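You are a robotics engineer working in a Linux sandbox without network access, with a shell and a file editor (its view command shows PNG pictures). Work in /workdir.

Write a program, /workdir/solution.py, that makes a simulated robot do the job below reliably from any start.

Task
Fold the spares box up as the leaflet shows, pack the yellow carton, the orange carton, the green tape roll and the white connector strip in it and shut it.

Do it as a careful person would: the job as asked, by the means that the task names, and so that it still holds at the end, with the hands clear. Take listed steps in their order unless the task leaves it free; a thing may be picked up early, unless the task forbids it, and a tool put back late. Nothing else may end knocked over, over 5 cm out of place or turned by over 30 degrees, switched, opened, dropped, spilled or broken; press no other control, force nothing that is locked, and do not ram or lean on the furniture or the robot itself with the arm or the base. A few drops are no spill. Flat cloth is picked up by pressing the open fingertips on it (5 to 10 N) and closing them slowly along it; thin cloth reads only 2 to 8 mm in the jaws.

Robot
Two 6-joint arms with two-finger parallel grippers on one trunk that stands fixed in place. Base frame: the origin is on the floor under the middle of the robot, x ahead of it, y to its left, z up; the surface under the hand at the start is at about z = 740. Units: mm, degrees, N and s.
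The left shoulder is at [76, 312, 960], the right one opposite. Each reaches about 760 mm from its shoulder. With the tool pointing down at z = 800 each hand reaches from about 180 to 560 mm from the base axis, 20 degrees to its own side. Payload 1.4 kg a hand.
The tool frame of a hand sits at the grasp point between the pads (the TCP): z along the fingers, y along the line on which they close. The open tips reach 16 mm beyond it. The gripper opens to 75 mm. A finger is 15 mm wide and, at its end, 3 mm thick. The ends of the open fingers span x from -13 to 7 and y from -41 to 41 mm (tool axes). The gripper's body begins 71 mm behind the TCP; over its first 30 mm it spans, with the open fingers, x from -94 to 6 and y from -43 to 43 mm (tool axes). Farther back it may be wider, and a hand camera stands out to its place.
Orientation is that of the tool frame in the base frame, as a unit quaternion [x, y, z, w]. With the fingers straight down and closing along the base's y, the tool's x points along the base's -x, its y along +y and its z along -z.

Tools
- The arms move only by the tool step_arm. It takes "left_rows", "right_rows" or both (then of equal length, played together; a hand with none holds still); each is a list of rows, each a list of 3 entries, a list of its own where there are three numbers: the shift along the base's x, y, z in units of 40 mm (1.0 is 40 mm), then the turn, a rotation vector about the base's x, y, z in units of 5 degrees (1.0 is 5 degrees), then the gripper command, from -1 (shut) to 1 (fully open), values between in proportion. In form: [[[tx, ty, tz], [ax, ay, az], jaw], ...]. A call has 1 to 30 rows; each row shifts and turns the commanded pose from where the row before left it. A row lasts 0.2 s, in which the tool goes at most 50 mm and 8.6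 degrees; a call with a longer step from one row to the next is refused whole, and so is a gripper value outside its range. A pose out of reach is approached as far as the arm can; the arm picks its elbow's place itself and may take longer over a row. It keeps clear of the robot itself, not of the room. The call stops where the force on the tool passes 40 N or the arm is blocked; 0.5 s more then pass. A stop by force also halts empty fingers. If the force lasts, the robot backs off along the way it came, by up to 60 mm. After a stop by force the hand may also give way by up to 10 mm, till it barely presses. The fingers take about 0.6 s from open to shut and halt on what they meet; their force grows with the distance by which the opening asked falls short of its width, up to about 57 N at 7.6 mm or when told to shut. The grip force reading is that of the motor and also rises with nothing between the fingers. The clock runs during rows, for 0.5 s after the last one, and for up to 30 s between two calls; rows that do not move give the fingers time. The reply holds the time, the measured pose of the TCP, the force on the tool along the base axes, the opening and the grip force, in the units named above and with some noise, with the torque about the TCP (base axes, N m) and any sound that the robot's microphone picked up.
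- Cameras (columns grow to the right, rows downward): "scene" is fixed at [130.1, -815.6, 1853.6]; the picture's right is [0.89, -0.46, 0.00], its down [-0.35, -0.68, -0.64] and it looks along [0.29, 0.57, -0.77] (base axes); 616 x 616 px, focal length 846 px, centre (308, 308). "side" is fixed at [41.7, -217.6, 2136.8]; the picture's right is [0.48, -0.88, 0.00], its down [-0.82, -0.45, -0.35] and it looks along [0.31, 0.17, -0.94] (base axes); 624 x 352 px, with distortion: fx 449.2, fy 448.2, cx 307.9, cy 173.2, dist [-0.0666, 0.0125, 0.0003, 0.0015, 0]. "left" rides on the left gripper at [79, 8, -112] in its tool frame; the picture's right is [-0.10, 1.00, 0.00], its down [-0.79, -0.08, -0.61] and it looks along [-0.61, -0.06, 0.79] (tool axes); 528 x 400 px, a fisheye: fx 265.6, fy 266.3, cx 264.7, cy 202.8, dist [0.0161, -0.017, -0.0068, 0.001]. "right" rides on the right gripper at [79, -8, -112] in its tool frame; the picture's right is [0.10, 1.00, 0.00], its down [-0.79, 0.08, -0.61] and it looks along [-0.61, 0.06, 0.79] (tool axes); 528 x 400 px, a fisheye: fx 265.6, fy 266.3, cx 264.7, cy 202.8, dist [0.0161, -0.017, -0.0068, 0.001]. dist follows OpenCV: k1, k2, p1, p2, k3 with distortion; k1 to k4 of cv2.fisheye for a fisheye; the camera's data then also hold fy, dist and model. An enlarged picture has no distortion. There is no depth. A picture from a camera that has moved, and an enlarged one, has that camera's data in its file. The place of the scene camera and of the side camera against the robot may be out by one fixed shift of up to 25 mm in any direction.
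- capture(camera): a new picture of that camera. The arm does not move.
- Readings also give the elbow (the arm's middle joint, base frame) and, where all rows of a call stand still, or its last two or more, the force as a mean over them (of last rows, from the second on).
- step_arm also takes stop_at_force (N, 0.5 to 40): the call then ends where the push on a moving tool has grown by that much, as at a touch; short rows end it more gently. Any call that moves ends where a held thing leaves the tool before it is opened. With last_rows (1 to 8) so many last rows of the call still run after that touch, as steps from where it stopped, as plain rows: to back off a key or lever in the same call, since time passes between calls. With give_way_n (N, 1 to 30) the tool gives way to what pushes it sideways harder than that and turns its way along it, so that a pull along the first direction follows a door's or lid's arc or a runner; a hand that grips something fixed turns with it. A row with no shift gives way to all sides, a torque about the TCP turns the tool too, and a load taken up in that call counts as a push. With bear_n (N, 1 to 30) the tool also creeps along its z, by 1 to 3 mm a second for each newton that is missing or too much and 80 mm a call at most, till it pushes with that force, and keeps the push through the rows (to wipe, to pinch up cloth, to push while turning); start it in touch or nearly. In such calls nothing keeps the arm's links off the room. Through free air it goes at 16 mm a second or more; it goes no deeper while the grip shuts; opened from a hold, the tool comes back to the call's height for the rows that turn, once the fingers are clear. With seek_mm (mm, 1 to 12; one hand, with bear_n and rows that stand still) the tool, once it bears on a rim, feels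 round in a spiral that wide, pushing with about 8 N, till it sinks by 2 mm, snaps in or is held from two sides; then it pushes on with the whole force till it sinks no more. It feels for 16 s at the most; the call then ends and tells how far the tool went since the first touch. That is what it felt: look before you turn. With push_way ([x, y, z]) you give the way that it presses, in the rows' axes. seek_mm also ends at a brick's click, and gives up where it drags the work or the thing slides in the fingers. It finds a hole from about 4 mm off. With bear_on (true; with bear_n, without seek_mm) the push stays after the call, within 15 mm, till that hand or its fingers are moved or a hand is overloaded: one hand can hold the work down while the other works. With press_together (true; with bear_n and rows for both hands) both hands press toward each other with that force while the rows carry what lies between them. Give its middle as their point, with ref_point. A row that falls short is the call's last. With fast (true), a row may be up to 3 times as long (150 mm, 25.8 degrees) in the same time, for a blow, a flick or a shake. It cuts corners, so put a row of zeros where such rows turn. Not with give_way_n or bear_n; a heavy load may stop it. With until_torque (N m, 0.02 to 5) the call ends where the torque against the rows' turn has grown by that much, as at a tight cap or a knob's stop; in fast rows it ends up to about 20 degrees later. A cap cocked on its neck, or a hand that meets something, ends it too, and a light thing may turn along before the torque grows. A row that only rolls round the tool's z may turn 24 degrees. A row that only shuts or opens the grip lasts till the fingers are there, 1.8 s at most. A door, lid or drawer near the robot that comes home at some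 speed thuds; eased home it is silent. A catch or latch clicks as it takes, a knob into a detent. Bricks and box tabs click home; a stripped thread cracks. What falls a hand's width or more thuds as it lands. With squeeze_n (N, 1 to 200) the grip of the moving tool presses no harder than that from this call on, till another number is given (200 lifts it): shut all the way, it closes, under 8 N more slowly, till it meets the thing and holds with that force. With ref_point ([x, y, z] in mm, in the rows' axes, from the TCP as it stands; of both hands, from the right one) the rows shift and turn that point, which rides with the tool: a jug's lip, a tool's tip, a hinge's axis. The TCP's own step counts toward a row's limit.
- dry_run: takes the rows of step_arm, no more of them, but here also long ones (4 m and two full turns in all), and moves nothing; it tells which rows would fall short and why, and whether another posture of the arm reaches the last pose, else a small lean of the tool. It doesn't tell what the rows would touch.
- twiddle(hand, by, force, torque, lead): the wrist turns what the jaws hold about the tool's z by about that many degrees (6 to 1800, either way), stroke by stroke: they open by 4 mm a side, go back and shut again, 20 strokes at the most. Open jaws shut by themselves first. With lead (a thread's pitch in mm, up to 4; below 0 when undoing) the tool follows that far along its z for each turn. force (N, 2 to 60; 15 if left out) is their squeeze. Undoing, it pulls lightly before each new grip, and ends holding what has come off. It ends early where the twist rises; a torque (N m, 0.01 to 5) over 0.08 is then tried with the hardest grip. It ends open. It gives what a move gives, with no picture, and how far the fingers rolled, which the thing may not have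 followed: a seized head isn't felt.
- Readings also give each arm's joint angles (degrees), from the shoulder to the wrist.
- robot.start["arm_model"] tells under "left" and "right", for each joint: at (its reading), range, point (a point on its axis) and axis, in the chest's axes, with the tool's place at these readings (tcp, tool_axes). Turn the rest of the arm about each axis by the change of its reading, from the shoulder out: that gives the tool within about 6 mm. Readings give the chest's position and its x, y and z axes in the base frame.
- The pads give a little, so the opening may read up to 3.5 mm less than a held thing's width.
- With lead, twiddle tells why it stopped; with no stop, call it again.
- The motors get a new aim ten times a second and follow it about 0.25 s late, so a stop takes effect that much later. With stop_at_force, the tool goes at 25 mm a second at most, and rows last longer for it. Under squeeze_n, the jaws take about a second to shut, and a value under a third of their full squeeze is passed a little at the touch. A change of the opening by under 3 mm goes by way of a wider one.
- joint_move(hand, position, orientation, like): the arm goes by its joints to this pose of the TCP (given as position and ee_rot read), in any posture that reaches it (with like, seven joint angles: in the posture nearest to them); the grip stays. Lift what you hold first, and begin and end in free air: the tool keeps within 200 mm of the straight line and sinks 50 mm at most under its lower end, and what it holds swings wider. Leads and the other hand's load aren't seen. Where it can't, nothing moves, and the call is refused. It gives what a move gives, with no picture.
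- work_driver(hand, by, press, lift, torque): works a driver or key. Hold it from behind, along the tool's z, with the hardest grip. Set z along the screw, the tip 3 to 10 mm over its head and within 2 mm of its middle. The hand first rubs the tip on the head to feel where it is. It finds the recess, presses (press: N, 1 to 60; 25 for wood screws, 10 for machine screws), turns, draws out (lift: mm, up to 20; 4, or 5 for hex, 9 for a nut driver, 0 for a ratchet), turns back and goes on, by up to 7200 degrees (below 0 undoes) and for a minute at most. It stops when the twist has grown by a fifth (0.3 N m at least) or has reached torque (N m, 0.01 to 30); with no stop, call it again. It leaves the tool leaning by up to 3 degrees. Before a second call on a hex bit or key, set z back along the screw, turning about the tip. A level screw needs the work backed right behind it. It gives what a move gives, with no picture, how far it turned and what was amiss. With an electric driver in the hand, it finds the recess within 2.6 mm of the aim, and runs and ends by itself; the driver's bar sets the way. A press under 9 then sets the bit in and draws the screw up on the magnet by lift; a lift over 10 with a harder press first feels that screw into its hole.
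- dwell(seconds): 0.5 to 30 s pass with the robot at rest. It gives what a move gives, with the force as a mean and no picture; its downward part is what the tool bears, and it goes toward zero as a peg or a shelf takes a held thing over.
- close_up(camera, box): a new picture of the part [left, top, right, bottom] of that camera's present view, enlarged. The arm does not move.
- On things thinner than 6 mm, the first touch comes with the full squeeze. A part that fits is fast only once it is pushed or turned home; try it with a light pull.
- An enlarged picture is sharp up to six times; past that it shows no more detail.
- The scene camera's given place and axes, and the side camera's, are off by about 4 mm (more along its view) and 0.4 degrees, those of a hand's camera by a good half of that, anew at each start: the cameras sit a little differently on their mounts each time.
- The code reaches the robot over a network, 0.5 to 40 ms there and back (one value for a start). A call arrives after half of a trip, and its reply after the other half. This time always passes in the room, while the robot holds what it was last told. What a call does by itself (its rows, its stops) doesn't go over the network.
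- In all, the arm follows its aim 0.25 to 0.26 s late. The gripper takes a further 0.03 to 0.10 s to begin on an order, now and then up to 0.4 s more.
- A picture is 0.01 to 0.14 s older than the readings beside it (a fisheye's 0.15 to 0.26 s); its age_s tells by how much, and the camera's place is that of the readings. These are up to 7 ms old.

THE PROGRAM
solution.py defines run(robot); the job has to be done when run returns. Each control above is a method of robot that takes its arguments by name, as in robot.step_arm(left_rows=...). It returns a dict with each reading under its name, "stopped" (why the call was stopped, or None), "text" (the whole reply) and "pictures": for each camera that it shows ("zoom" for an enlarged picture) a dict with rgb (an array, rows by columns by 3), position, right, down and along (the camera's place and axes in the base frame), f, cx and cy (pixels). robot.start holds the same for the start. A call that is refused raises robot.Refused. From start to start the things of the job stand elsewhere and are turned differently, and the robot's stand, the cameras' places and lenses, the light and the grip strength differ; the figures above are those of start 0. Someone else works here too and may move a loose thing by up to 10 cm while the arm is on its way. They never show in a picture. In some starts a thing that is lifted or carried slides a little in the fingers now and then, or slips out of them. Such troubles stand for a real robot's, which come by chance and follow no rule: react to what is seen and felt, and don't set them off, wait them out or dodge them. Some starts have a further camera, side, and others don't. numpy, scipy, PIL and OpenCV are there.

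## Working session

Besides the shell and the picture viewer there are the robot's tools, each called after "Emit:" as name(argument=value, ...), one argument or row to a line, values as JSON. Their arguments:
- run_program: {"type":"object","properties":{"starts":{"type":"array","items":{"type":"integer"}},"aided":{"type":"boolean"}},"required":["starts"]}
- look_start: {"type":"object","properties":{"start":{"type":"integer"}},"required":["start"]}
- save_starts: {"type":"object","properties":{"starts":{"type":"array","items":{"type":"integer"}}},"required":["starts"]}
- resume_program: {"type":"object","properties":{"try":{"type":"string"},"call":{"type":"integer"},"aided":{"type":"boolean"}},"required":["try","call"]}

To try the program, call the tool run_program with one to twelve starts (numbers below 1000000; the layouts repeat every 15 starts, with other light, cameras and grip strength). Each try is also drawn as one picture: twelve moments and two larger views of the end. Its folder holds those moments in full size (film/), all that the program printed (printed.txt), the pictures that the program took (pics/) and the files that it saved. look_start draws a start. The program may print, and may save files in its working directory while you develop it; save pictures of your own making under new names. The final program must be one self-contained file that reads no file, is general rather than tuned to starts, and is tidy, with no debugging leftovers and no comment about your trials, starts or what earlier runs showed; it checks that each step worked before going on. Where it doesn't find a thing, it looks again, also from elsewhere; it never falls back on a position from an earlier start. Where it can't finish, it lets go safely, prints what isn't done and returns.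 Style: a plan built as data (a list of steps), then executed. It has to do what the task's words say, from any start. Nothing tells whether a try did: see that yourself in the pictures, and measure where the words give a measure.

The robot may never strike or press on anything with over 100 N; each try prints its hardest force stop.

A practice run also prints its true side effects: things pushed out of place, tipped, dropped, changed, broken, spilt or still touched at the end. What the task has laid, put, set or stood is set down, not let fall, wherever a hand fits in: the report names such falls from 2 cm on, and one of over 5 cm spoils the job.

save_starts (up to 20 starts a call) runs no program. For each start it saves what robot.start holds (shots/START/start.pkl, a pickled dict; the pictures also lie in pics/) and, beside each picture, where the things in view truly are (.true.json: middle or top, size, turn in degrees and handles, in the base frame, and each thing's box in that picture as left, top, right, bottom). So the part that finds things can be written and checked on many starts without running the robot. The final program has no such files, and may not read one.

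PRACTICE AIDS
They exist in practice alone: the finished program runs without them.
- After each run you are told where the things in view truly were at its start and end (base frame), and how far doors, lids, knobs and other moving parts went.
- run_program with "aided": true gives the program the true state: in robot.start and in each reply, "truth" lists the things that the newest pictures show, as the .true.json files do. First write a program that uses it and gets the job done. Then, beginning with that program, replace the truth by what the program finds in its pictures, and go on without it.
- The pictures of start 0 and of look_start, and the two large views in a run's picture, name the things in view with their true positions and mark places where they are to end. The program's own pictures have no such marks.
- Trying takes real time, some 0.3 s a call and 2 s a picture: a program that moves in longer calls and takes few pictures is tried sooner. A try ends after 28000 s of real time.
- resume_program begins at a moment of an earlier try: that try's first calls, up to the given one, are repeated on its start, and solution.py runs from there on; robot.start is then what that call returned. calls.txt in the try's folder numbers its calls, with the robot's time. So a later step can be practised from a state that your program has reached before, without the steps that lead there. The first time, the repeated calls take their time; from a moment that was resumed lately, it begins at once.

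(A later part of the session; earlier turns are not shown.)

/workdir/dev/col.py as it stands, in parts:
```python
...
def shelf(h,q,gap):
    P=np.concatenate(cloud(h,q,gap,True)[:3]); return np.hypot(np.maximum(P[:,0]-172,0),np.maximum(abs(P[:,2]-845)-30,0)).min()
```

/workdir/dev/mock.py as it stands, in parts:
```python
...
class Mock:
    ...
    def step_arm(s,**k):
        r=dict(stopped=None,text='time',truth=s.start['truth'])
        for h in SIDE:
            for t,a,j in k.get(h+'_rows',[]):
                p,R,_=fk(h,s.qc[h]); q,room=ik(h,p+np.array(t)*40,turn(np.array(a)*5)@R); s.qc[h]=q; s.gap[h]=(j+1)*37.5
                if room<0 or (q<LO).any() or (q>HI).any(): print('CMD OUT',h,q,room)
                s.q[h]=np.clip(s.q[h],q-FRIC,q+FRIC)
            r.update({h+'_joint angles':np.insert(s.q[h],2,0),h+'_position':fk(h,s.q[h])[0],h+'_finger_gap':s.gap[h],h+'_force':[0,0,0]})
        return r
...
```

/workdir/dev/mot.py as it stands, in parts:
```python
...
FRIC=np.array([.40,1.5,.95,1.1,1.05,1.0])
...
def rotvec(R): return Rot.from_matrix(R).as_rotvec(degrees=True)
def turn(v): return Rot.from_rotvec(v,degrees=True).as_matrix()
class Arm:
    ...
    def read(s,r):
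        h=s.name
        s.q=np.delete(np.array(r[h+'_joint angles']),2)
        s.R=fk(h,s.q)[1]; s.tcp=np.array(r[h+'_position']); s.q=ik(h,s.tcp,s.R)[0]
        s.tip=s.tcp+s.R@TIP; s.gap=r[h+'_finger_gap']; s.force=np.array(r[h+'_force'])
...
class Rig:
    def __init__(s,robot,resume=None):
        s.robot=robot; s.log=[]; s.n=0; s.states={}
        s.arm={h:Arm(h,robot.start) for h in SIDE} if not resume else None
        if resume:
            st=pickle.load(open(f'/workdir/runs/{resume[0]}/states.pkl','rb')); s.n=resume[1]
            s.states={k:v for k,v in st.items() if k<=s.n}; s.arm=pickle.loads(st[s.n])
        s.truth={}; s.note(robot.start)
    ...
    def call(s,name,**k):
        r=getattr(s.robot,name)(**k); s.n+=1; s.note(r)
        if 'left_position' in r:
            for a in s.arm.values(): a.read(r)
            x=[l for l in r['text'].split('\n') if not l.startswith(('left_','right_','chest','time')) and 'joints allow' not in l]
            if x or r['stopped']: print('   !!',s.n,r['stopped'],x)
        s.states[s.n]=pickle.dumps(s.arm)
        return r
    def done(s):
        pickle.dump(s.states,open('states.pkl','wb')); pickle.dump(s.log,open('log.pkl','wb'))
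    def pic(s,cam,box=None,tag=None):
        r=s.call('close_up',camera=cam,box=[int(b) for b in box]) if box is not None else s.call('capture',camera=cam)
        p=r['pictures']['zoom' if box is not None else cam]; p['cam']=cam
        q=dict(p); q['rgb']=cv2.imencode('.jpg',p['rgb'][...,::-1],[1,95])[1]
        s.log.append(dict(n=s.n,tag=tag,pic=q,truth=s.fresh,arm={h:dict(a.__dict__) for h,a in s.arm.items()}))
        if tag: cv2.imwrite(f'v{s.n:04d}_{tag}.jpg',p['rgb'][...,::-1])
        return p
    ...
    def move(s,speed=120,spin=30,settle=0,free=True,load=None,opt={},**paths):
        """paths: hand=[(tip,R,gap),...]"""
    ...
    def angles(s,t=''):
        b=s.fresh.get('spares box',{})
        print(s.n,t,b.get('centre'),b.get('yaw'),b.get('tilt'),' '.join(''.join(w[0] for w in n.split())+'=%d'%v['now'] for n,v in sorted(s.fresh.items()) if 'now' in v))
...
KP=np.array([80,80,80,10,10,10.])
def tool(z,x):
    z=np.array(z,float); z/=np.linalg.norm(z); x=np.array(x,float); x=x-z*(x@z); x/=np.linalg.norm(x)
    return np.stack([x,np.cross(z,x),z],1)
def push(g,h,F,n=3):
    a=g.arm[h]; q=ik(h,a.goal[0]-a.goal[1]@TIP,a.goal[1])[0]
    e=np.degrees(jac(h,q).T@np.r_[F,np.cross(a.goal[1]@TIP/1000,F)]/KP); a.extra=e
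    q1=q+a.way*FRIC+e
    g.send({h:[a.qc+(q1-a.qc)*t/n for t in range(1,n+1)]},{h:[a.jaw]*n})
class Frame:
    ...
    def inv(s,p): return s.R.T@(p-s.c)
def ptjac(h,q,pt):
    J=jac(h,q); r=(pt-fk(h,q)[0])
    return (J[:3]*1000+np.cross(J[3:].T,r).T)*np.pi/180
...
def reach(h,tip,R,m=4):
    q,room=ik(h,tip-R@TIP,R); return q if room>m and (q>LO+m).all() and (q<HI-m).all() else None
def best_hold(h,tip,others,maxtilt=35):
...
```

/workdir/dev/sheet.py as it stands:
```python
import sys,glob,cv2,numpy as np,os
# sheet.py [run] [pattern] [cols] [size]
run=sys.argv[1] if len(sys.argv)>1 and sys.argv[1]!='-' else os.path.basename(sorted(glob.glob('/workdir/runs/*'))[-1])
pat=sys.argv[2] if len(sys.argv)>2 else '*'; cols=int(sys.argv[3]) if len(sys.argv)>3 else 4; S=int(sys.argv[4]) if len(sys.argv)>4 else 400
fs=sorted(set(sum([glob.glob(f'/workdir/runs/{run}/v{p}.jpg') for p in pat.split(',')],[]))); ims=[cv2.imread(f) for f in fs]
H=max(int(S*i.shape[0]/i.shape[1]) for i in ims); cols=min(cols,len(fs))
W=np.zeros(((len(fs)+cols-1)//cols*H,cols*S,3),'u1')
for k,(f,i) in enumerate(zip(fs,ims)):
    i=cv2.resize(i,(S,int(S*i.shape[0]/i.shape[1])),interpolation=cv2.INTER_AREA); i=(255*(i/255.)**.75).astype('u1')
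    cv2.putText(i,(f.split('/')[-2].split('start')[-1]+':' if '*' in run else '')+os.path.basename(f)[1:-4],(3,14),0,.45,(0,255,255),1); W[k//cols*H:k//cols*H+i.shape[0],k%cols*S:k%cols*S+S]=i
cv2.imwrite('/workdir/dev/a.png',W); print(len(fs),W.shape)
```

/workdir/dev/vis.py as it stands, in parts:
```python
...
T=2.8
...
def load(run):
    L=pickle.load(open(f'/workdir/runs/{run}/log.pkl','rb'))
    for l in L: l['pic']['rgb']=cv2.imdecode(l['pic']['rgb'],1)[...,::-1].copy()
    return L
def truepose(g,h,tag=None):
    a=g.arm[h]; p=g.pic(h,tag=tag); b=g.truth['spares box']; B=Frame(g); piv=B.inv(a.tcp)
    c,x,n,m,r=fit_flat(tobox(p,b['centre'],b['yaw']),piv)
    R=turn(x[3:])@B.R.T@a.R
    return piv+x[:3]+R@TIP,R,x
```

```bash
cd /workdir; cat > solution.py <<'E'
import sys
sys.path.insert(0,'/workdir/dev')
from vis import *
def run(robot):
  g=Rig(robot,('027_start13',54)); h='right'; g.pic('scene'); B=Frame(g); a=g.arm[h]
  try:
      R0=tool([0,0,-1],[0,1,0]); Q=turn([2,.7,3.4]); cor=np.array([-3,-1.5,-3.5])
      def P(u,w,t): return (B(*([u,30,w]-cor)),B.R@Q.T@ry(t)@R0,0)
      cs=lambda th,r=36,t=25:P(86.5+r*np.cos(np.radians(th))+4*np.sin(np.radians(th)),1.4+r*np.sin(np.radians(th))-3*np.cos(np.radians(th)),t)
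      ang=lambda: g.fresh['right side']['now']
      def sh(x): print(g.n,x,ang(),end=' | ')
      g.move(right=[(a.tip+[0,0,50],a.R),P(160,50,40)])
      RL=best_hold('left',B(-20,-55,0),[cs(170),cs(90)])
      g.move(left=[(np.array([380,200,930.]),RL,0),(B(-20,-55,40),RL,0)],speed=200)
      g.move(left=[(B(-20,-55,0),RL,0)],speed=60); push(g,'left',[0,0,-22])
      g.move(right=[P(150,5,40),P(118,6,40)],speed=50); sh('under')
      g.move(right=[cs(t,t=40-t/5) for t in (15,30,45,60,75)],speed=50,free=False); sh(75)
      for th in (75,95,115,135,155,180):
        B=Frame(g); print()
        g.move(right=[cs(t) for t in np.linspace(75,th,5)],speed=60,free=False); sh(th)
        g.move(right=[cs(t) for t in np.linspace(th,25,5)],speed=60); sh('rel')
        g.call('dwell',seconds=10); sh('dw')
        if th in (95,135,180):
            g.move(right=[cs(t) for t in np.linspace(50,th,5)],speed=60,free=False); sh(th); g.call('dwell',seconds=20); sh('held')
            g.move(right=[cs(t) for t in np.linspace(th,25,5)],speed=60); sh('rel')
      for s in (30,30,30): g.call('dwell',seconds=s); sh('dw')
      g.angles(); g.pic(h,tag='end')
  finally: g.done()
E
python3 dev/mock.py 13 | tail -1
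```

```text
Traceback (most recent call last):
  File "/workdir/dev/mock.py", line 32, in <module>
    runpy.run_path('/workdir/solution.py')['run'](Mock(int(sys.argv[1]) if not res else int(res[0].split('start')[1]),res)); print('MOCK OK')
    ~~~~~~~~~~~~~~~~~~~~~~~~~~~~~~~~~~~~~~~~~~~~~^^^^^^^^^^^^^^^^^^^^^^^^^^^^^^^^^^^^^^^^^^^^^^^^^^^^^^^^^^^^^^^^^^^^^^^^^^
  File "/workdir/solution.py", line 12, in run
    g.move(right=[(a.tip+[0,0,50],a.R),P(160,50,40)])
    ~~~~~~^^^^^^^^^^^^^^^^^^^^^^^^^^^^^^^^^^^^^^^^^^^
  File "/workdir/dev/mot.py", line 94, in move
    r=s.send(seq,jaws,**opt)
  File "/workdir/dev/mot.py", line 66, in send
    if shelf(h,x[h],s.arm[h].gap)<2: raise ValueError('shelf')
                                     ^^^^^^^^^^^^^^^^^^^^^^^^^
ValueError: shelf
```

```bash
cd /workdir; sed -i 's/P(160,50,40)/P(140,40,25)/; s/P(150,5,40),P(118,6,40)/P(135,5,27),P(115,5,30)/; s/t=40-t\/5/t=31/' solution.py;  python3 dev/mock.py 13 2>&1| tail -4
```

```text
74 135 37.9 | 75 rel 37.9 | 76 dw 37.9 | 77 135 37.9 | 78 held 37.9 | 79 rel 37.9 | 
80 155 37.9 | 81 rel 37.9 | 82 dw 37.9 | 
83 180 37.9 | 84 rel 37.9 | 85 dw 37.9 | 86 180 37.9 | 87 held 37.9 | 88 rel 37.9 | 89 dw 37.9 | 90 dw 37.9 | 91 dw 37.9 | 91  [416.0, -60.0, 741.0] -160.0 0 bw=0 fw=0 iw=0 ls=0 rbe=0 rfe=0 rlw=0 rs=37 wt=0
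MOCK OK
```

```bash
cd /workdir; sed -i 's/P(135,5,27),P(115,5,30)/P(138,5,35),P(115,5,38)/; s/t=31/t=38-t\/6/' solution.py
```

```text
(no output)
```

Emit:
resume_program(
  try="027_start13",
  call=54,
  aided=true,
)

```text
start 13: the program ran to its end; ended at 345 s after 38 calls; force stops 0; side effects: sb box is still touched; sb box right side is still touched; picture: runs/028_start13/film.png
truly, at the start (base frame, mm): spares box middle [417.0, -60.0, 741.0], turned -160.0 degrees; yellow carton middle [424.0, 275.0, 749.0], turned 62.0 degrees; spares box inside top [417.0, -62.0, 743.0], turned -160.0 degrees; orange carton middle [338.0, 176.0, 749.0], turned 48.0 degrees; green tape roll middle [539.0, 280.0, 749.0], turned -80.0 degrees; white connector strip middle [645.0, 115.0, 748.0], turned 134.0 degrees; rusty burr middle [355.0, 525.0, 755.0], turned -90.0 degrees; brass thumb nut middle [355.0, 615.0, 747.0], turned -90.0 degrees; ring burr middle [355.0, 690.0, 752.0], turned -90.0 degrees; spares box right side middle [313.0, -98.0, 741.0], turned to 0.0 degrees (shut 90.0, open 0.0); spares box right front ear middle [276.0, 3.0, 741.0], turned to -0.0 degrees (shut 90.0, open 0.0); new burr middle [400.0, 455.0, 755.0], turned -90.0 degrees; coffee grinder middle [495.0, 615.0, 808.0], turned -90.0 degrees; spares box front wall middle [380.0, 39.0, 741.0], turned to -0.0 degrees (shut 90.0, open 0.0); spares box right back ear middle [349.0, -197.0, 741.0], turned to 0.0 degrees (shut 90.0, open 0.0); spares box wall top middle [371.0, 65.0, 741.0], turned to -0.0 degrees (shut 90.0, open 0.0)
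truly, at the end (base frame, mm): spares box middle [481.0, -49.0, 741.0], turned -148.0 degrees; yellow carton middle [424.0, 275.0, 749.0], turned 62.0 degrees; spares box inside top [482.0, -51.0, 743.0], turned -148.0 degrees; orange carton middle [338.0, 176.0, 749.0], turned 48.0 degrees; green tape roll middle [539.0, 280.0, 749.0], turned -80.0 degrees; white connector strip middle [645.0, 115.0, 748.0], turned 134.0 degrees; spares box right side middle [388.0, -107.0, 747.0], turned to 14.1 degrees (shut 90.0, open 0.0); spares box front wall middle [426.0, 41.0, 742.0], turned to 0.1 degrees (shut 90.0, open 0.0); spares box wall top middle [412.0, 64.0, 742.0], turned to -0.1 degrees (shut 90.0, open 0.0); spares box right back ear middle [443.0, -196.0, 747.0], turned to 0.0 degrees (shut 90.0, open 0.0); spares box inner wall middle [397.0, 87.0, 742.0], turned to -0.1 degrees (shut 90.0, open 0.0); spares box left front ear middle [519.0, 100.0, 742.0], turned to 0.1 degrees (shut 90.0, open 0.0); spares box left side middle [576.0, 9.0, 742.0], turned to 0.2 degrees (shut 90.0, open 0.0); spares box right front ear middle [331.0, -15.0, 747.0], turned to -0.0 degrees (shut 90.0, open 0.0); spares box back wall middle [537.0, -139.0, 741.0], turned to 0.0 degrees (shut 90.0, open 0.0); spares box right lid wing middle [505.0, -280.0, 742.0], turned to 0.2 degrees (shut 90.0, open 0.0)
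truly, parts that move: spares box right side turns from 90 (shut) to 0 (open) degrees: 0 at the start, 0 to 60.1 on the way, 14.1 at the end; spares box right front ear turns from 90 (shut) to 0 (open) degrees: -0 at the start, -0 to -0 on the way, -0 at the end; spares box front wall turns from 90 (shut) to 0 (open) degrees: -0 at the start, -0 to 0.5 on the way, 0.1 at the end; spares box right back ear turns from 90 (shut) to 0 (open) degrees: 0 at the start, 0 to 0.1 on the way, 0 at the end; spares box wall top turns from 90 (shut) to 0 (open) degrees: -0 at the start, -0.1 to -0 on the way, -0.1 at the end; spares box back wall turns from 90 (shut) to 0 (open) degrees: 0.5 at the start, 0 to 0.5 on the way, 0 at the end; spares box inner wall turns from 90 (shut) to 0 (open) degrees: -0 at the start, -0.1 to -0 on the way, -0.1 at the end; spares box right lid wing turns from 90 (shut) to 0 (open) degrees: 0.2 at the start, 0.2 to 0.2 on the way, 0.2 at the end
hold (np.float64(44.163108560828036), np.float64(62.75727820026435), -30, 0, 0)
60 under 29.2 | 61 75 53.3 | 
62 75 53.1 | 63 rel 29.9 | 64 dw 29.5 | 
65 95 53.4 | 66 rel 28.3 | 67 dw 27.8 | 68 95 49.0 | 69 held 49.0 | 70 rel 28.8 | 
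71 115 49.2 | 72 rel 27.3 | 73 dw 27.0 | 
74 135 33.1 | 75 rel 29.2 | 76 dw 29.2 | 77 135 16.0 | 78 held 17.1 | 79 rel 29.0 | 
80 155 3.8 | 81 rel 21.9 | 82 dw 21.9 | 
83 180 2.4 | 84 rel 19.9 | 85 dw 19.9 | 86 180 2.4 | 87 held 2.6 | 88 rel 17.8 | 89 dw 16.2 | 90 dw 15.0 | 91 dw 14.1 | 91  [481.0, -49.0, 741.0] -148.0 0 bw=0 fw=0 iw=0 lfe=0 ls=0 rbe=0 rfe=0 rlw=0 rs=14 wt=0
```

```bash
cd /workdir; cat >> dev/mot.py <<'E'
def force(a,pt=None):
    e=a.qc-a.q; J=ptjac(a.name,a.q,a.tip if pt is None else pt)*57.3/1000; w=1/(FRIC*KP)
    return np.linalg.lstsq(J.T*w[:,None],np.radians(e)*KP*w,rcond=None)[0]
def states(run): return {k:pickle.loads(v) for k,v in pickle.load(open(f'/workdir/runs/{run}/states.pkl','rb')).items()}
E
cat > dev/t.py <<'E'
import sys; sys.path.insert(0,'/workdir/dev')
from vis import *
S=states('028_start13')
for n in (6,8,20,21,35,37,39,46,52,58,59,60,61,62,63,65,66):
    if n in (6,8,20,21): A=states('024_start13')[n]
    else: A=S[n]
    print(n,*[f"{a.tip} e{a.qc-a.q} F{force(a)} r{a.force}" for a in A.values() if n<30 or n>55 or a.name=='right'])
E
python3 dev/t.py
```

```text
6 [340.3  -3.8 747.3] e[-0.4 -0.3  2.1  0.9  1.5 -1.2] F[ 0.   1.3 -2.2] r[ 6.  -6.2  1.6] [ 383.  -270.   742.7] e[ 0.8  0.3  2.3  2.7 -1.3  1.2] F[-2.4  1.8 -6.3] r[ 8.1 -1.8  5.3]
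8 [328.5  -1.5 747.4] e[0.7 0.1 1.7 1.4 2.6 0.3] F[-0.8 -1.1 -8.5] r[ 7.3 -2.5  2.4] [ 349.1 -268.5  742.9] e[ 0.9  0.6  2.6  3.6 -1.   1.3] F[-2.9  1.8 -8.3] r[ 8.1 -2.7  5.7]
20 [398.2   4.  740.3] e[-0.   5.7  2.9 -4.2  5.3 -2. ] F[ -0.1  -1.  -16.5] r[-4.8  2.6 18.5] [ 249.4 -150.8  721. ] e[-0.9  0.6 -3.1 -6.   2.1 -1.8] F[ 5.   1.3 -0.2] r[-11.3  -6.2   4.6]
21 [398.8   3.8 740.3] e[ 0.   5.8  2.6 -3.8  5.4 -2. ] F[ -0.2  -0.9 -16.5] r[-3.6  2.  17.9] [ 257.9 -148.4  742.6] e[-0.6 -2.6 -3.3 -4.4  1.8 -1.5] F[ 3.9  3.2 10.3] r[-6.3 -1.1 -7.3]
35 [ 300.7 -106.5  738.5] e[-0.5  4.   3.5  3.3 -5.9  1. ] F[ -3.1  -2.1 -22.6] r[ 4.3  4.8 16.4]
37 [ 304.6 -104.3  738.3] e[-0.7  6.4  2.5  2.4 -6.1 -1. ] F[ -2.1  -2.5 -26.7] r[-4.5  0.2 25.8]
39 [312.1 -98.8 755.5] e[ -0.7   6.5   1.2 -17.2  -1.6  -5.7] F[ -2.1  -1.  -23.9] r[-7.  -2.2 26.3]
46 [325.2 -93.8 757.5] e[-0.6  4.7  0.1 -9.3 -1.7 -3.5] F[ -1.   -0.3 -13.6] r[-4.8 -0.9 15.8]
52 [340.4 -89.1 756.3] e[-0.7  4.5  0.4 -9.5 -2.3 -3.6] F[ -1.4  -0.3 -14.1] r[-5.5 -3.3 15.4]
58 [451.    8.1 746.5] e[-0.2  2.4  0.4 -1.5 -0.2  0.4] F[ 0.8 -0.8 -1.1] r[0.5 0.3 5.4] [ 323.7 -125.   783.9] e[ 0.2 -1.3  0.6 -1.   0.6  0.7] F[-0.7  0.2  2.7] r[ 4.2  2.8 -2.2]
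59 [447.3  10.6 738.8] e[-0.2  8.8  3.8  0.4 12.1 -2. ] F[  0.4  -0.5 -22. ] r[-1.3  0.7 26.3] [ 323.6 -125.   783.9] e[ 0.1 -1.3  0.6 -1.   0.6  0.6] F[-0.7  0.2  2.6] r[ 2.9  2.8 -2.1]
60 [447.3  10.6 738.8] e[-0.2  8.8  3.9  0.4 12.2 -2. ] F[  0.4  -0.6 -22.2] r[-0.2  0.5 25.9] [ 340.7 -121.6  741.9] e[-0.9  0.9 -1.2 -2.5  0.8 -1.4] F[ 7.8  0.2 -6.4] r[-6.4 -0.8  5.4]
61 [447.2  10.5 738.8] e[-0.2  8.8  3.8  0.4 12.2 -2. ] F[  0.4  -0.5 -22.1] r[-1.3  0.7 26. ] [ 346.1 -118.1  766.5] e[-0.8  0.7 -1.9 -0.7  0.5 -1.6] F[ 3.1 -0.5 -3.4] r[-6.  -4.7 -0.1]
62 [447.2  10.4 738.8] e[-0.2  8.7  3.9  0.4 12.3 -2. ] F[  0.4  -0.5 -22.2] r[-1.   0.8 25.7] [ 345.9 -118.3  766.5] e[-0.7  0.7 -1.8 -0.9  0.9 -1.5] F[ 2.9 -0.5 -2.4] r[-6.3 -3.8  0.4]
63 [447.2  10.4 738.8] e[-0.2  8.7  3.9  0.4 12.3 -2. ] F[  0.4  -0.5 -22.2] r[-0.9  0.4 26.3] [ 333.4 -123.3  752.4] e[ 0.1  1.4  0.5 -2.6  1.8  0.4] F[ 2.   0.1 -0.1] r[-0.3 -0.2  4.2]
65 [447.1  10.2 738.7] e[-0.1  8.7  3.9  0.4 12.5 -2. ] F[  0.4  -0.6 -22.5] r[-1.1  0.9 27.2] [ 347.3 -121.4  768. ] e[-1.2  1.4 -2.3 -3.4  0.3 -2. ] F[ 6.4 -0.  -8.1] r[-11.3  -4.1   4.1]
66 [447.   10.1 738.7] e[-0.1  8.7  3.8  0.6 12.5 -2.1] F[  0.4  -0.5 -22.4] r[-1.3  0.8 25.7] [ 333.3 -125.1  752.1] e[ 0.1  1.2  0.7 -3.1  1.3  0.4] F[ 2.6  0.5 -1.4] r[ 0.7 -1.6  4.3]
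```

```bash
cd /workdir; cat > dev/t.py <<'E'
import sys; sys.path.insert(0,'/workdir/dev')
from vis import *
def ok(tip,R,gap=0):
    q=reach('right',tip,R,4)
    return q is not None and shelf('right',q,gap)>8
print('tilt range (top toward +o positive) for hinge direction psi (o=psi-90)')
for y in (-400,-300,-200,-100,0):
  for x in (300,350,400,450,500):
    s=''
    for psi in (-45,-22,0,22,45,68,90):
        Rb=rz(psi-90); best=(0,0)
        for sg in (1,-1):
            r=[]
            for d in (-1,1):
                t=0
                while abs(t)<65 and ok(np.array([x,y,750.]),Rb@ry(t+5*d)@tool([0,0,-1],[0,sg,0])): t+=5*d
                r.append(t)
            if r[1]-r[0]>best[1]-best[0]: best=r
        s+=' %4d..%-3d'%tuple(best)
    print('%4d %4d'%(x,y),s)
E
time python3 dev/t.py
```

```text
tilt range (top toward +o positive) for hinge direction psi (o=psi-90)
 300 -400   -60..20   -65..20   -65..60   -20..50   -15..50   -30..45   -30..50 
 350 -400   -50..50   -65..65   -65..55   -65..45   -50..40   -50..35   -45..40 
 400 -400   -40..65   -60..65   -65..50   -65..35   -65..30   -55..30   -50..30 
 450 -400   -30..65   -50..65   -65..40   -65..25   -65..20   -60..20   -65..20 
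 500 -400   -15..65   -30..65   -65..25   -65..15   -65..10   -65..15   -65..15 
 300 -300   -55..20   -65..20   -65..65   -20..65   -20..55   -25..50   -25..50 
 350 -300   -45..50   -55..65   -65..65   -65..55   -50..45   -50..40   -40..40 
 400 -300   -35..65   -50..65   -65..65   -65..50   -65..35   -50..35   -50..30 
 450 -300   -25..65   -40..65   -60..60   -65..40   -65..25   -65..25   -55..25 
 500 -300   -15..65   -25..65   -50..50   -65..25   -65..15   -65..20   -60..15 
 300 -200   -50..15   -50..20   -60..65   -20..65   -20..60   -25..50   -30..50 
 350 -200   -40..50   -45..65   -55..65   -65..65   -50..50   -55..40   -45..40 
 400 -200   -30..65   -35..65   -50..65   -65..60   -65..40   -65..30   -50..30 
 450 -200   -20..65   -25..65   -40..65   -65..50   -65..30   -65..20   -65..20 
 500 -200   -10..65   -15..65   -25..65   -65..30   -65..15   -65..10   -65..15 
 300 -100   -35..20   -40..15   -45..65   -20..65   -20..65   -25..50   -30..40 
 350 -100   -30..50   -30..65   -40..65   -55..65   -50..55   -55..40   -45..30 
 400 -100   -20..65   -25..65   -30..65   -50..65   -65..45   -65..30   -55..25 
 450 -100   -20..60   -15..65   -20..65   -40..60   -65..25   -65..15   -65..15 
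 500 -100   -10..65    -5..65     0..65    -5..20   -65..0    -65..0    -65..10 
 300    0   -25..20   -25..25   -25..65   -20..65   -20..65   -25..45   -30..30 
 350    0   -20..50   -20..65   -20..65   -30..65   -50..55   -55..30   -45..20 
 400    0   -15..65   -20..65   -10..65   -20..65   -50..35   -65..15   -55..10 
 450    0    -5..65     0..65     0..65     0..60     0..0    -65..0    -65..0  
 500    0     0..65     0..0      0..0      0..0      0..0      0..0      0..0  
real	0m1.788s
user	0m1.965s
sys	0m0.020s
```

```bash
cd /workdir; cat > solution.py <<'E'
import sys
sys.path.insert(0,'/workdir/dev')
from vis import *
def run(robot):
  g=Rig(robot); h='right'; g.pic('scene'); B=Frame(g); a=g.arm[h]
  try:
    name='right side'; ui,t,N,F=81,2.3,22,14
    R0=tool([0,0,-1],[0,1,0]); cor=np.zeros(3); Q=np.eye(3); gap=61
    def P(w,t,gap,jaw=None,u=0):
        R=B.R@Q.T@ry(t)@R0
        return (B(*(np.array([ui+u,0,w])-cor))+R[:,1]*gap/2,R,gap if jaw is None else jaw)
    fin=lambda: a.tip-a.R[:,1]*a.gap/2
    def sh(x):
        tp,R,X=truepose(g,h,tag=x); f=tp-R[:,1]*a.gap/2
        print(g.n,x,f,'gap',a.gap,'rot',rotvec(R@R0.T))
        return f,R,X
    def s2(x): print(g.n,x,'gap',a.gap,g.fresh[name]['now'],B.inv(fin())+cor,'tilt',rotvec(Q@B.R.T@a.R@R0.T),g.fresh['spares box']['centre'],g.fresh['spares box']['yaw'])
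    g.move(right=[P(60,t,gap),P(12,t,gap)],settle=1,spin=40)
    f,R,x=sh('a'); Q=turn(x[3:]); cor=f-B.inv(fin())
    g.move(right=[P(5,t,gap)],settle=1)
    ld=lambda gap,N=N:{h:([0,0,-N],np.array([0,-gap/2,0]))}
    g.move(right=[P(-2,t,gap)],free=False,speed=15)
    g.move(right=[P(0,t,gap)],free=False,load=ld(gap)); f,R,x=sh('p')
    for k in range(6):
        g.move(right=[P(0,t,52,0)]*6,free=False,load=ld(52),opt=dict(squeeze_n=F)); s2('sq'); gp=a.gap
        if gp<12 and k: break
        g.move(right=[P(0,t-x,gp,0) for x in np.arange(6,43,6)],free=False,load=ld(gp)); s2('rot')
        g.move(right=[P(0,t-42,gap)]*3+[P(0,t-x,gap) for x in np.arange(36,-1,-6)],free=False,load=ld(gap)); s2('back')
    g.pic(h,tag='b')
    for th in (0,15,30,45,55):
        B=Frame(g); G=lambda th,gap,r=14:(B(*([86.5-r*np.sin(np.radians(th)),0,1.4+r*np.cos(np.radians(th))]-cor)),B.R@Q.T@ry(-th)@R0,gap)
        if th:
          g.move(right=[G(0,0)]*6,opt=dict(squeeze_n=40)); s2('grip')
          g.move(right=[G(x,0) for x in np.linspace(0,th,7)],free=False,load=ld(0,5)); s2(th)
        g.move(right=[G(th,10),G(th-10,30),G(th*.3,60),G(0,70)]); s2('open')
    g.call('dwell',seconds=30); s2('dw')
    g.pic(h,tag='end')
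  finally: g.done()
E
python3 dev/mock.py 10 2>&1| tail -1
```

```text
KeyError: 'right side'
```

```bash
cd /workdir; sed -i "s/g.fresh\[name\]\['now'\]/g.fresh.get(name,{}).get('now')/" solution.py; python3 dev/mock.py 10 2>&1| tail -1
```

```text
MOCK OK
```

Emit:
run_program(
  starts=[10],
  aided=true,
)

```text
start 10: the program ran to its end; ended at 145 s after 46 calls; force stops 0; side effects: none; picture: runs/029_start10/film.png
truly, at the start (base frame, mm): spares box middle [406.0, -265.0, 741.0], turned -2.0 degrees; yellow carton middle [363.0, 164.0, 749.0], turned -159.0 degrees; spares box inside top [406.0, -264.0, 743.0], turned -2.0 degrees; orange carton middle [494.0, 104.0, 749.0], turned -81.0 degrees; green tape roll middle [266.0, -46.0, 749.0], turned -94.0 degrees; white connector strip middle [290.0, 187.0, 748.0], turned -113.0 degrees; coffee grinder middle [445.0, 465.0, 808.0], turned -90.0 degrees; ring burr middle [305.0, 540.0, 752.0], turned -90.0 degrees; brass thumb nut middle [305.0, 465.0, 747.0], turned -90.0 degrees; spares box left back ear middle [299.0, -156.0, 741.0], turned to 0.0 degrees (shut 90.0, open 0.0); rusty burr middle [305.0, 375.0, 755.0], turned -90.0 degrees; hopper lid middle [420.0, 625.0, 754.0], turned -90.0 degrees; spares box left lid wing middle [313.0, -52.0, 741.0], turned to 0.0 degrees (shut 90.0, open 0.0); spares box back wall middle [409.0, -160.0, 741.0], turned to -0.0 degrees (shut 90.0, open 0.0); spares box left side middle [295.0, -261.0, 741.0], turned to 0.0 degrees (shut 90.0, open 0.0); spares box lid middle [413.0, -59.0, 741.0], turned to 0.0 degrees (shut 90.0, open 0.0)
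truly, at the end (base frame, mm): spares box middle [380.0, -260.0, 741.0], turned -9.0 degrees; yellow carton middle [363.0, 164.0, 749.0], turned -159.0 degrees; spares box inside top [380.0, -258.0, 743.0], turned -9.0 degrees; orange carton middle [494.0, 104.0, 749.0], turned -81.0 degrees; green tape roll middle [259.0, -44.0, 749.0], turned -94.0 degrees; white connector strip middle [290.0, 187.0, 748.0], turned -113.0 degrees; spares box right side middle [490.0, -276.0, 742.0], turned to 0.2 degrees (shut 90.0, open 0.0); spares box right back ear middle [505.0, -172.0, 742.0], turned to 0.4 degrees (shut 90.0, open 0.0); spares box right front ear middle [473.0, -382.0, 742.0], turned to 0.2 degrees (shut 90.0, open 0.0); spares box back wall middle [396.0, -155.0, 742.0], turned to 0.1 degrees (shut 90.0, open 0.0); spares box front wall middle [364.0, -364.0, 742.0], turned to 0.2 degrees (shut 90.0, open 0.0); spares box wall top middle [360.0, -391.0, 742.0], turned to 0.0 degrees (shut 90.0, open 0.0); spares box inner wall middle [356.0, -418.0, 742.0], turned to 0.0 degrees (shut 90.0, open 0.0); spares box left side middle [271.0, -243.0, 742.0], turned to 0.2 degrees (shut 90.0, open 0.0); coffee grinder middle [445.0, 465.0, 808.0], turned -90.0 degrees; ring burr middle [305.0, 540.0, 752.0], turned -90.0 degrees
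truly, parts that move: spares box left back ear turns from 90 (shut) to 0 (open) degrees: 0 at the start, 0 to 0.1 on the way, 0.1 at the end; spares box left lid wing turns from 90 (shut) to 0 (open) degrees: 0 at the start, 0 to 0 on the way, 0 at the end; spares box back wall turns from 90 (shut) to 0 (open) degrees: -0 at the start, -0 to 0.1 on the way, 0.1 at the end; spares box left side turns from 90 (shut) to 0 (open) degrees: 0 at the start, 0 to 0.2 on the way, 0.2 at the end; spares box lid turns from 90 (shut) to 0 (open) degrees: 0 at the start, 0 to 0 on the way, 0 at the end; spares box right side turns from 90 (shut) to 0 (open) degrees: 0 at the start, 0 to 1 on the way, 0.2 at the end; spares box right back ear turns from 90 (shut) to 0 (open) degrees: 0 at the start, 0 to 0.4 on the way, 0.4 at the end; spares box right front ear turns from 90 (shut) to 0 (open) degrees: -0 at the start, -0 to 0.2 on the way, 0.2 at the end
 is now the measured one']
26 rot gap 0.0 0.4 [87.7 -5.7 -1.8] tilt [ -1.3 -36.5  -0.7] [414.0, -270.0, 741.0] -2.0
   !! 27 None ['stops so far: 3']
27 back gap 61.1 0.4 [88.6 -7.2 -4.7] tilt [-1.2  1.4 -0.2] [414.0, -270.0, 741.0] -2.0
   !! 28 None ['stops so far: 3']
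28 sq gap 51.7 0.4 [89.1 -6.7 -3.9] tilt [-1.   0.5  0.2] [415.0, -270.0, 741.0] -2.0
   !! 29 stopped in row 15 (right hand): the arm was blocked; the commanded pose is now the measured one ['stops so far: 4', 'stopped in row 15 (right hand): the arm was blocked; the commanded pose is now the measured one']
29 rot gap 0.3 0.3 [89.5 -6.4 -2.2] tilt [ -1.3 -37.   -0.6] [416.0, -271.0, 741.0] -2.0
   !! 30 None ['stops so far: 4']
30 back gap 61.2 0.3 [90.8 -6.4 -4.7] tilt [-1.3  0.9 -0.2] [417.0, -271.0, 741.0] -2.0
   !! 32 None ['stops so far: 4']
32 open gap 70.0 -0.0 [38.3 -1.9  3.7] tilt [-0.6  2.8 -0.1] [405.0, -268.0, 741.0] -3.0
   !! 33 None ['stops so far: 4']
33 grip gap 0.2 -0.0 [72.5 -1.4  1.5] tilt [-0.4  3.   0.2] [404.0, -268.0, 741.0] -3.0
   !! 34 None ['stops so far: 4']
34 15 gap 0.1 0.0 [66.8 -3.4 -1. ] tilt [ -1.  -11.4  -0.3] [401.0, -268.0, 741.0] -4.0
   !! 35 None ['stops so far: 4']
35 open gap 69.9 0.1 [42.9 -0.9  7.4] tilt [-0.7  2.1  0.7] [398.0, -268.0, 742.0] -4.0
   !! 36 None ['stops so far: 4']
36 grip gap 0.3 -0.0 [73.5 -1.8  2. ] tilt [-0.4  3.   0.2] [398.0, -267.0, 742.0] -4.0
   !! 37 None ['stops so far: 4']
37 30 gap 0.1 0.2 [58.7 -3.2 -1. ] tilt [ -0.8 -25.7  -0.3] [389.0, -267.0, 741.0] -5.0
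   !! 38 None ['stops so far: 4']
38 open gap 69.9 0.2 [39.6 -1.8  6.1] tilt [-0.6  2.3  0.5] [389.0, -266.0, 741.0] -5.0
   !! 39 None ['stops so far: 4']
39 grip gap 2.4 -0.0 [71.7 -0.4  2. ] tilt [-0.6  2.8  0.3] [388.0, -266.0, 741.0] -5.0
   !! 40 None ['stops so far: 4']
40 45 gap 0.0 0.0 [61.7 -3.2 -2.7] tilt [ -0.6 -42.2  -0.5] [383.0, -264.0, 741.0] -7.0
   !! 41 None ['stops so far: 4']
41 open gap 69.9 0.2 [41.2 -1.5  6.4] tilt [-0.8  1.9  0.6] [383.0, -263.0, 741.0] -7.0
   !! 42 None ['stops so far: 4']
42 grip gap 0.0 -0.0 [72.7 -3.2  1.3] tilt [-0.6  2.9 -0. ] [382.0, -263.0, 742.0] -7.0
   !! 43 None ['stops so far: 4']
43 55 gap 0.0 0.2 [63.2 -2.8 -2.3] tilt [ -1.1 -52.6  -0.7] [380.0, -260.0, 741.0] -9.0
   !! 44 None ['stops so far: 4']
44 open gap 70.1 0.2 [41.9 -1.4  5.8] tilt [-0.6  2.2  0.8] [380.0, -260.0, 741.0] -9.0
   !! 45 None ['stops so far: 4']
45 dw gap 70.1 0.2 [43.  -2.2  5.6] tilt [-0.4  2.2  0.6] [380.0, -260.0, 741.0] -9.0
```

```bash
cd /workdir; dev/p | grep -v "stops so far: .'\]$" | head -16; sed -i "s/and 'joints allow' not in l/and 'joints allow' not in l and 'stops so far' not in l and 'stopped in' not in l/" dev/mot.py; python3 dev/sheet.py - '*' 3 528
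```

```text
runs/029_start10
7 a [81.7 -0.7  8.2] gap 60.9 rot [-1.6  1.3  2.4]
12 p [82.1  2.4  0.1] gap 61.0 rot [ 0.1  1.6 -0. ]
13 sq gap 51.6 0.2 [81.7 -2.7 -3.4] tilt [-0.4  2.  -0.4] [406.0, -265.0, 741.0] -2.0
14 rot gap 0.0 0.1 [ 72.3  -3.4 -12.2] tilt [ -1.  -33.3   0.2] [408.0, -266.0, 741.0] -2.0
15 back gap 61.4 0.1 [82.5 -3.1 -4.2] tilt [-0.6  2.2 -0.1] [408.0, -266.0, 741.0] -2.0
16 sq gap 51.8 0.6 [83.7 -3.3 -3.3] tilt [-0.5  1.4  0.1] [409.0, -266.0, 741.0] -2.0
17 rot gap 0.0 0.6 [76.8 -4.6 -9.1] tilt [ -1.6 -34.3  -0.2] [411.0, -268.0, 741.0] -2.0
18 back gap 60.8 0.6 [85.6 -4.3 -4.2] tilt [-1.1  1.5 -0.1] [411.0, -268.0, 741.0] -2.0
19 sq gap 51.8 0.9 [86.5 -4.2 -3.4] tilt [-0.9  1.   0.2] [411.0, -268.0, 741.0] -2.0
   !! 20 stopped in row 15 (right hand): the arm was blocked (hand on something outside); the commanded pose is now the measured one ['stops so far: 1', 'stopped in row 15 (right hand): the arm was bl
20 rot gap 0.1 0.6 [86.1 -4.5 -1.8] tilt [ -1.2 -36.3  -0.3] [413.0, -269.0, 741.0] -2.0
21 back gap 61.5 0.6 [87.  -5.7 -4.5] tilt [-1.2  1.5 -0.1] [413.0, -269.0, 741.0] -2.0
22 sq gap 52.1 1.0 [86.8 -5.5 -4.2] tilt [-1.1  0.8  0.2] [413.0, -269.0, 741.0] -2.0
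   !! 23 stopped in row 15 (right hand): the arm was blocked (hand on something outside); the commanded pose is now the measured one ['stops so far: 2', 'stopped in row 15 (right hand): the arm was bl
23 rot gap 0.3 0.3 [86.5 -5.2 -0.9] tilt [ -1.7 -35.9  -0.6] [412.0, -270.0, 741.0] -2.0
4 (800, 1584, 3)
```

View /workdir/dev/a.png

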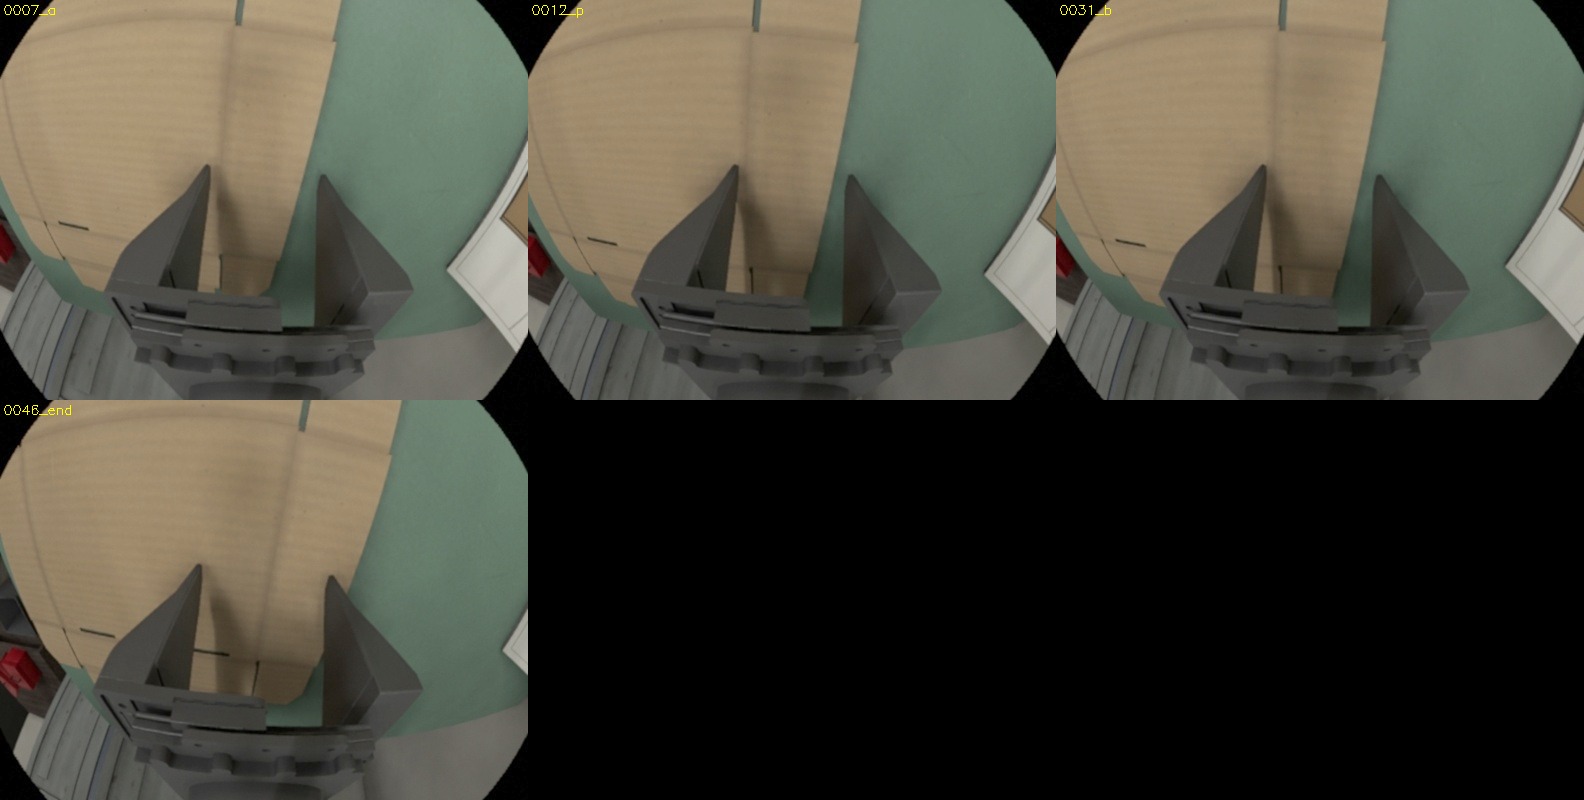

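```bash
cd /workdir; cat > solution.py <<'E'
import sys
sys.path.insert(0,'/workdir/dev')
from vis import *
def run(robot):
  g=Rig(robot); h='right'; g.pic('scene'); a=g.arm[h]
  try:
   for name,psi,H,L,v in (('right side',0,86.5,48,0),('left side',180,86.5,48,0),('inner wall',-90,137,45.3,0)):
    for t0,N,F,sp in ((4,20,12,15),(5,25,18,15),(4.5,20,9,10),(3,25,22,30)):
      B=Frame(g); S=rz(psi); sg=-1 if psi==180 else 1
      R0=tool([0,0,-1],[0,sg,0]); cor=np.zeros(3); Q=np.eye(3)
      def P(u,w,t,off,jaw):
        R=B.R@Q.T@S@ry(t)@R0
        return (B(*(S@[u,v,w]-cor))+R[:,1]*sg*off/2,R,jaw)
      fin=lambda k: a.tip+k*a.R[:,1]*sg*a.gap/2
      def sh(x):
        tp,R,X=truepose(g,h); f=tp+R[:,1]*sg*a.gap/2
        if x!='a': print(g.n,x,S.T@f,'gap',a.gap,'rot',rotvec(S.T@R@R0.T))
        return f,R,X
      def s2(x): print(g.n,x,'gap',a.gap,g.fresh.get(name,{}).get('now'),S.T@(B.inv(fin(-1))+cor),'tilt %.1f'%rotvec(S.T@Q@B.R.T@a.R@R0.T)[1],g.fresh['spares box']['centre'])
      uo=H+L+2.5
      g.move(right=[(a.tip+[0,0,30],a.R),P(uo,60,t0,-75,75),P(uo,12,t0,-75,75)],settle=1,spin=40)
      f,R,x=sh('a'); Q=turn(x[3:]); cor=f-B.inv(fin(1))
      g.move(right=[P(uo+1,3,t0+2,-75,75)],settle=1)
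      ld=lambda off,N=N:{h:([0,0,-N],np.array([0,-sg*off/2,0]))}
      g.move(right=[P(uo,-5,t0+2,-75,75)],free=False,speed=15)
      g.move(right=[P(uo,-3,t0+x,-75,75) for x in (2,2,1.5,1,.5,0)],free=False,load=ld(-75)); f,R,x=sh('p')
      g.move(right=[P(uo-1,-3,t0-.5*k,-(75-4*k),75-4*k) for k in range(1,7)],free=False,load=ld(0),opt=dict(squeeze_n=F)); s2('sq'); gp=a.gap
      ui=(S.T@(B.inv(fin(-1))+cor))[0]
      g.move(right=[P(ui,0,-x,gp,0) for x in np.arange(0,12.1,sp/5)],free=False,load=ld(gp)); s2('rot')
      if a.gap>30:
        g.move(right=[P(ui,0,-x,gp-2,0) for x in np.arange(15,31,5)],free=False,load=ld(gp,N*.9)); s2('rot')
      ok=a.gap>30; tt=30 if ok else 12
      g.move(right=[P(ui,0,-tt,70,70)]*3,free=False,load=ld(70,10)); g.move(right=[P(ui,0,-tt,70,70),P(ui,40,-tt,70,70)]); s2('rel')
      if ok: break
  finally: g.done()
E
python3 dev/mock.py 10 2>&1| tail -1
```

```text
ValueError: shelf
```

```bash
cd /workdir; sed -i "s/R0=tool(\[0,0,-1\],\[0,sg,0\]); cor/sg=-1 if psi else 1; R0=tool([0,0,-1],[0,sg,0]); cor/" solution.py; python3 dev/mock.py 10 2>&1| tail -12 | cut -c1-150
```

```text
  File "/workdir/dev/mock.py", line 32, in <module>
    runpy.run_path('/workdir/solution.py')['run'](Mock(int(sys.argv[1]) if not res else int(res[0].split('start')[1]),res)); print('MOCK OK')
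    ~~~~~~~~~~~~~~~~~~~~~~~~~~~~~~~~~~~~~~~~~~~~~^^^^^^^^^^^^^^^^^^^^^^^^^^^^^^^^^^^^^^^^^^^^^^^^^^^^^^^^^^^^^^^^^^^^^^^^^^
  File "/workdir/solution.py", line 29, in run
    g.move(right=[P(ui,0,-x,gp,0) for x in np.arange(0,12.1,sp/5)],free=False,load=ld(gp)); s2('rot')
    ~~~~~~^^^^^^^^^^^^^^^^^^^^^^^^^^^^^^^^^^^^^^^^^^^^^^^^^^^^^^^^^^^^^^^^^^^^^^^^^^^^^^^^
  File "/workdir/dev/mot.py", line 94, in move
    r=s.send(seq,jaws,**opt)
  File "/workdir/dev/mot.py", line 66, in send
    if shelf(h,x[h],s.arm[h].gap)<2: raise ValueError('shelf')
                                     ^^^^^^^^^^^^^^^^^^^^^^^^^
ValueError: shelf
```

```bash
cd /workdir; python3 dev/mock.py 10 2>/dev/null| tail -5 | cut -c1-150
```

```text
48 sq gap 51.00000000000001 0.0 [115.4  10.  -20.2] tilt -4.5 [406.0, -265.0, 741.0]
49 rot gap 0.0 0.0 [150.3   9.8 -10.9] tilt -13.4 [406.0, -265.0, 741.0]
51 rel gap 70.0 0.0 [114.9  -0.4  40.7] tilt -12.0 [406.0, -265.0, 741.0]
58 p [157.8  21.1 -20.5] gap 75.0 rot [6.4 1.7 0.7]
59 sq gap 51.00000000000001 0.0 [127.2  20.7 -24.8] tilt -5.6 [406.0, -265.0, 741.0]
```

```bash
cd /workdir; python3 - <<'E'
s=open('/workdir/dev/mot.py').read()
s=s.replace("        s.robot=robot; s.log=[]","        robot.rig=s; s.robot=robot; s.log=[]")
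open('/workdir/dev/mot.py','w').write(s)
s=open('/workdir/dev/mock.py').read()
s=s.replace("s.q[h]=np.clip(s.q[h],q-FRIC,q+FRIC)","q=q-s.rig.arm[h].extra; s.q[h]=np.clip(s.q[h],q-FRIC,q+FRIC)")
open('/workdir/dev/mock.py','w').write(s)
E
python3 dev/mock.py 10 2>&1| tail -1 | cut -c1-150
```

```text
MOCK OK
```

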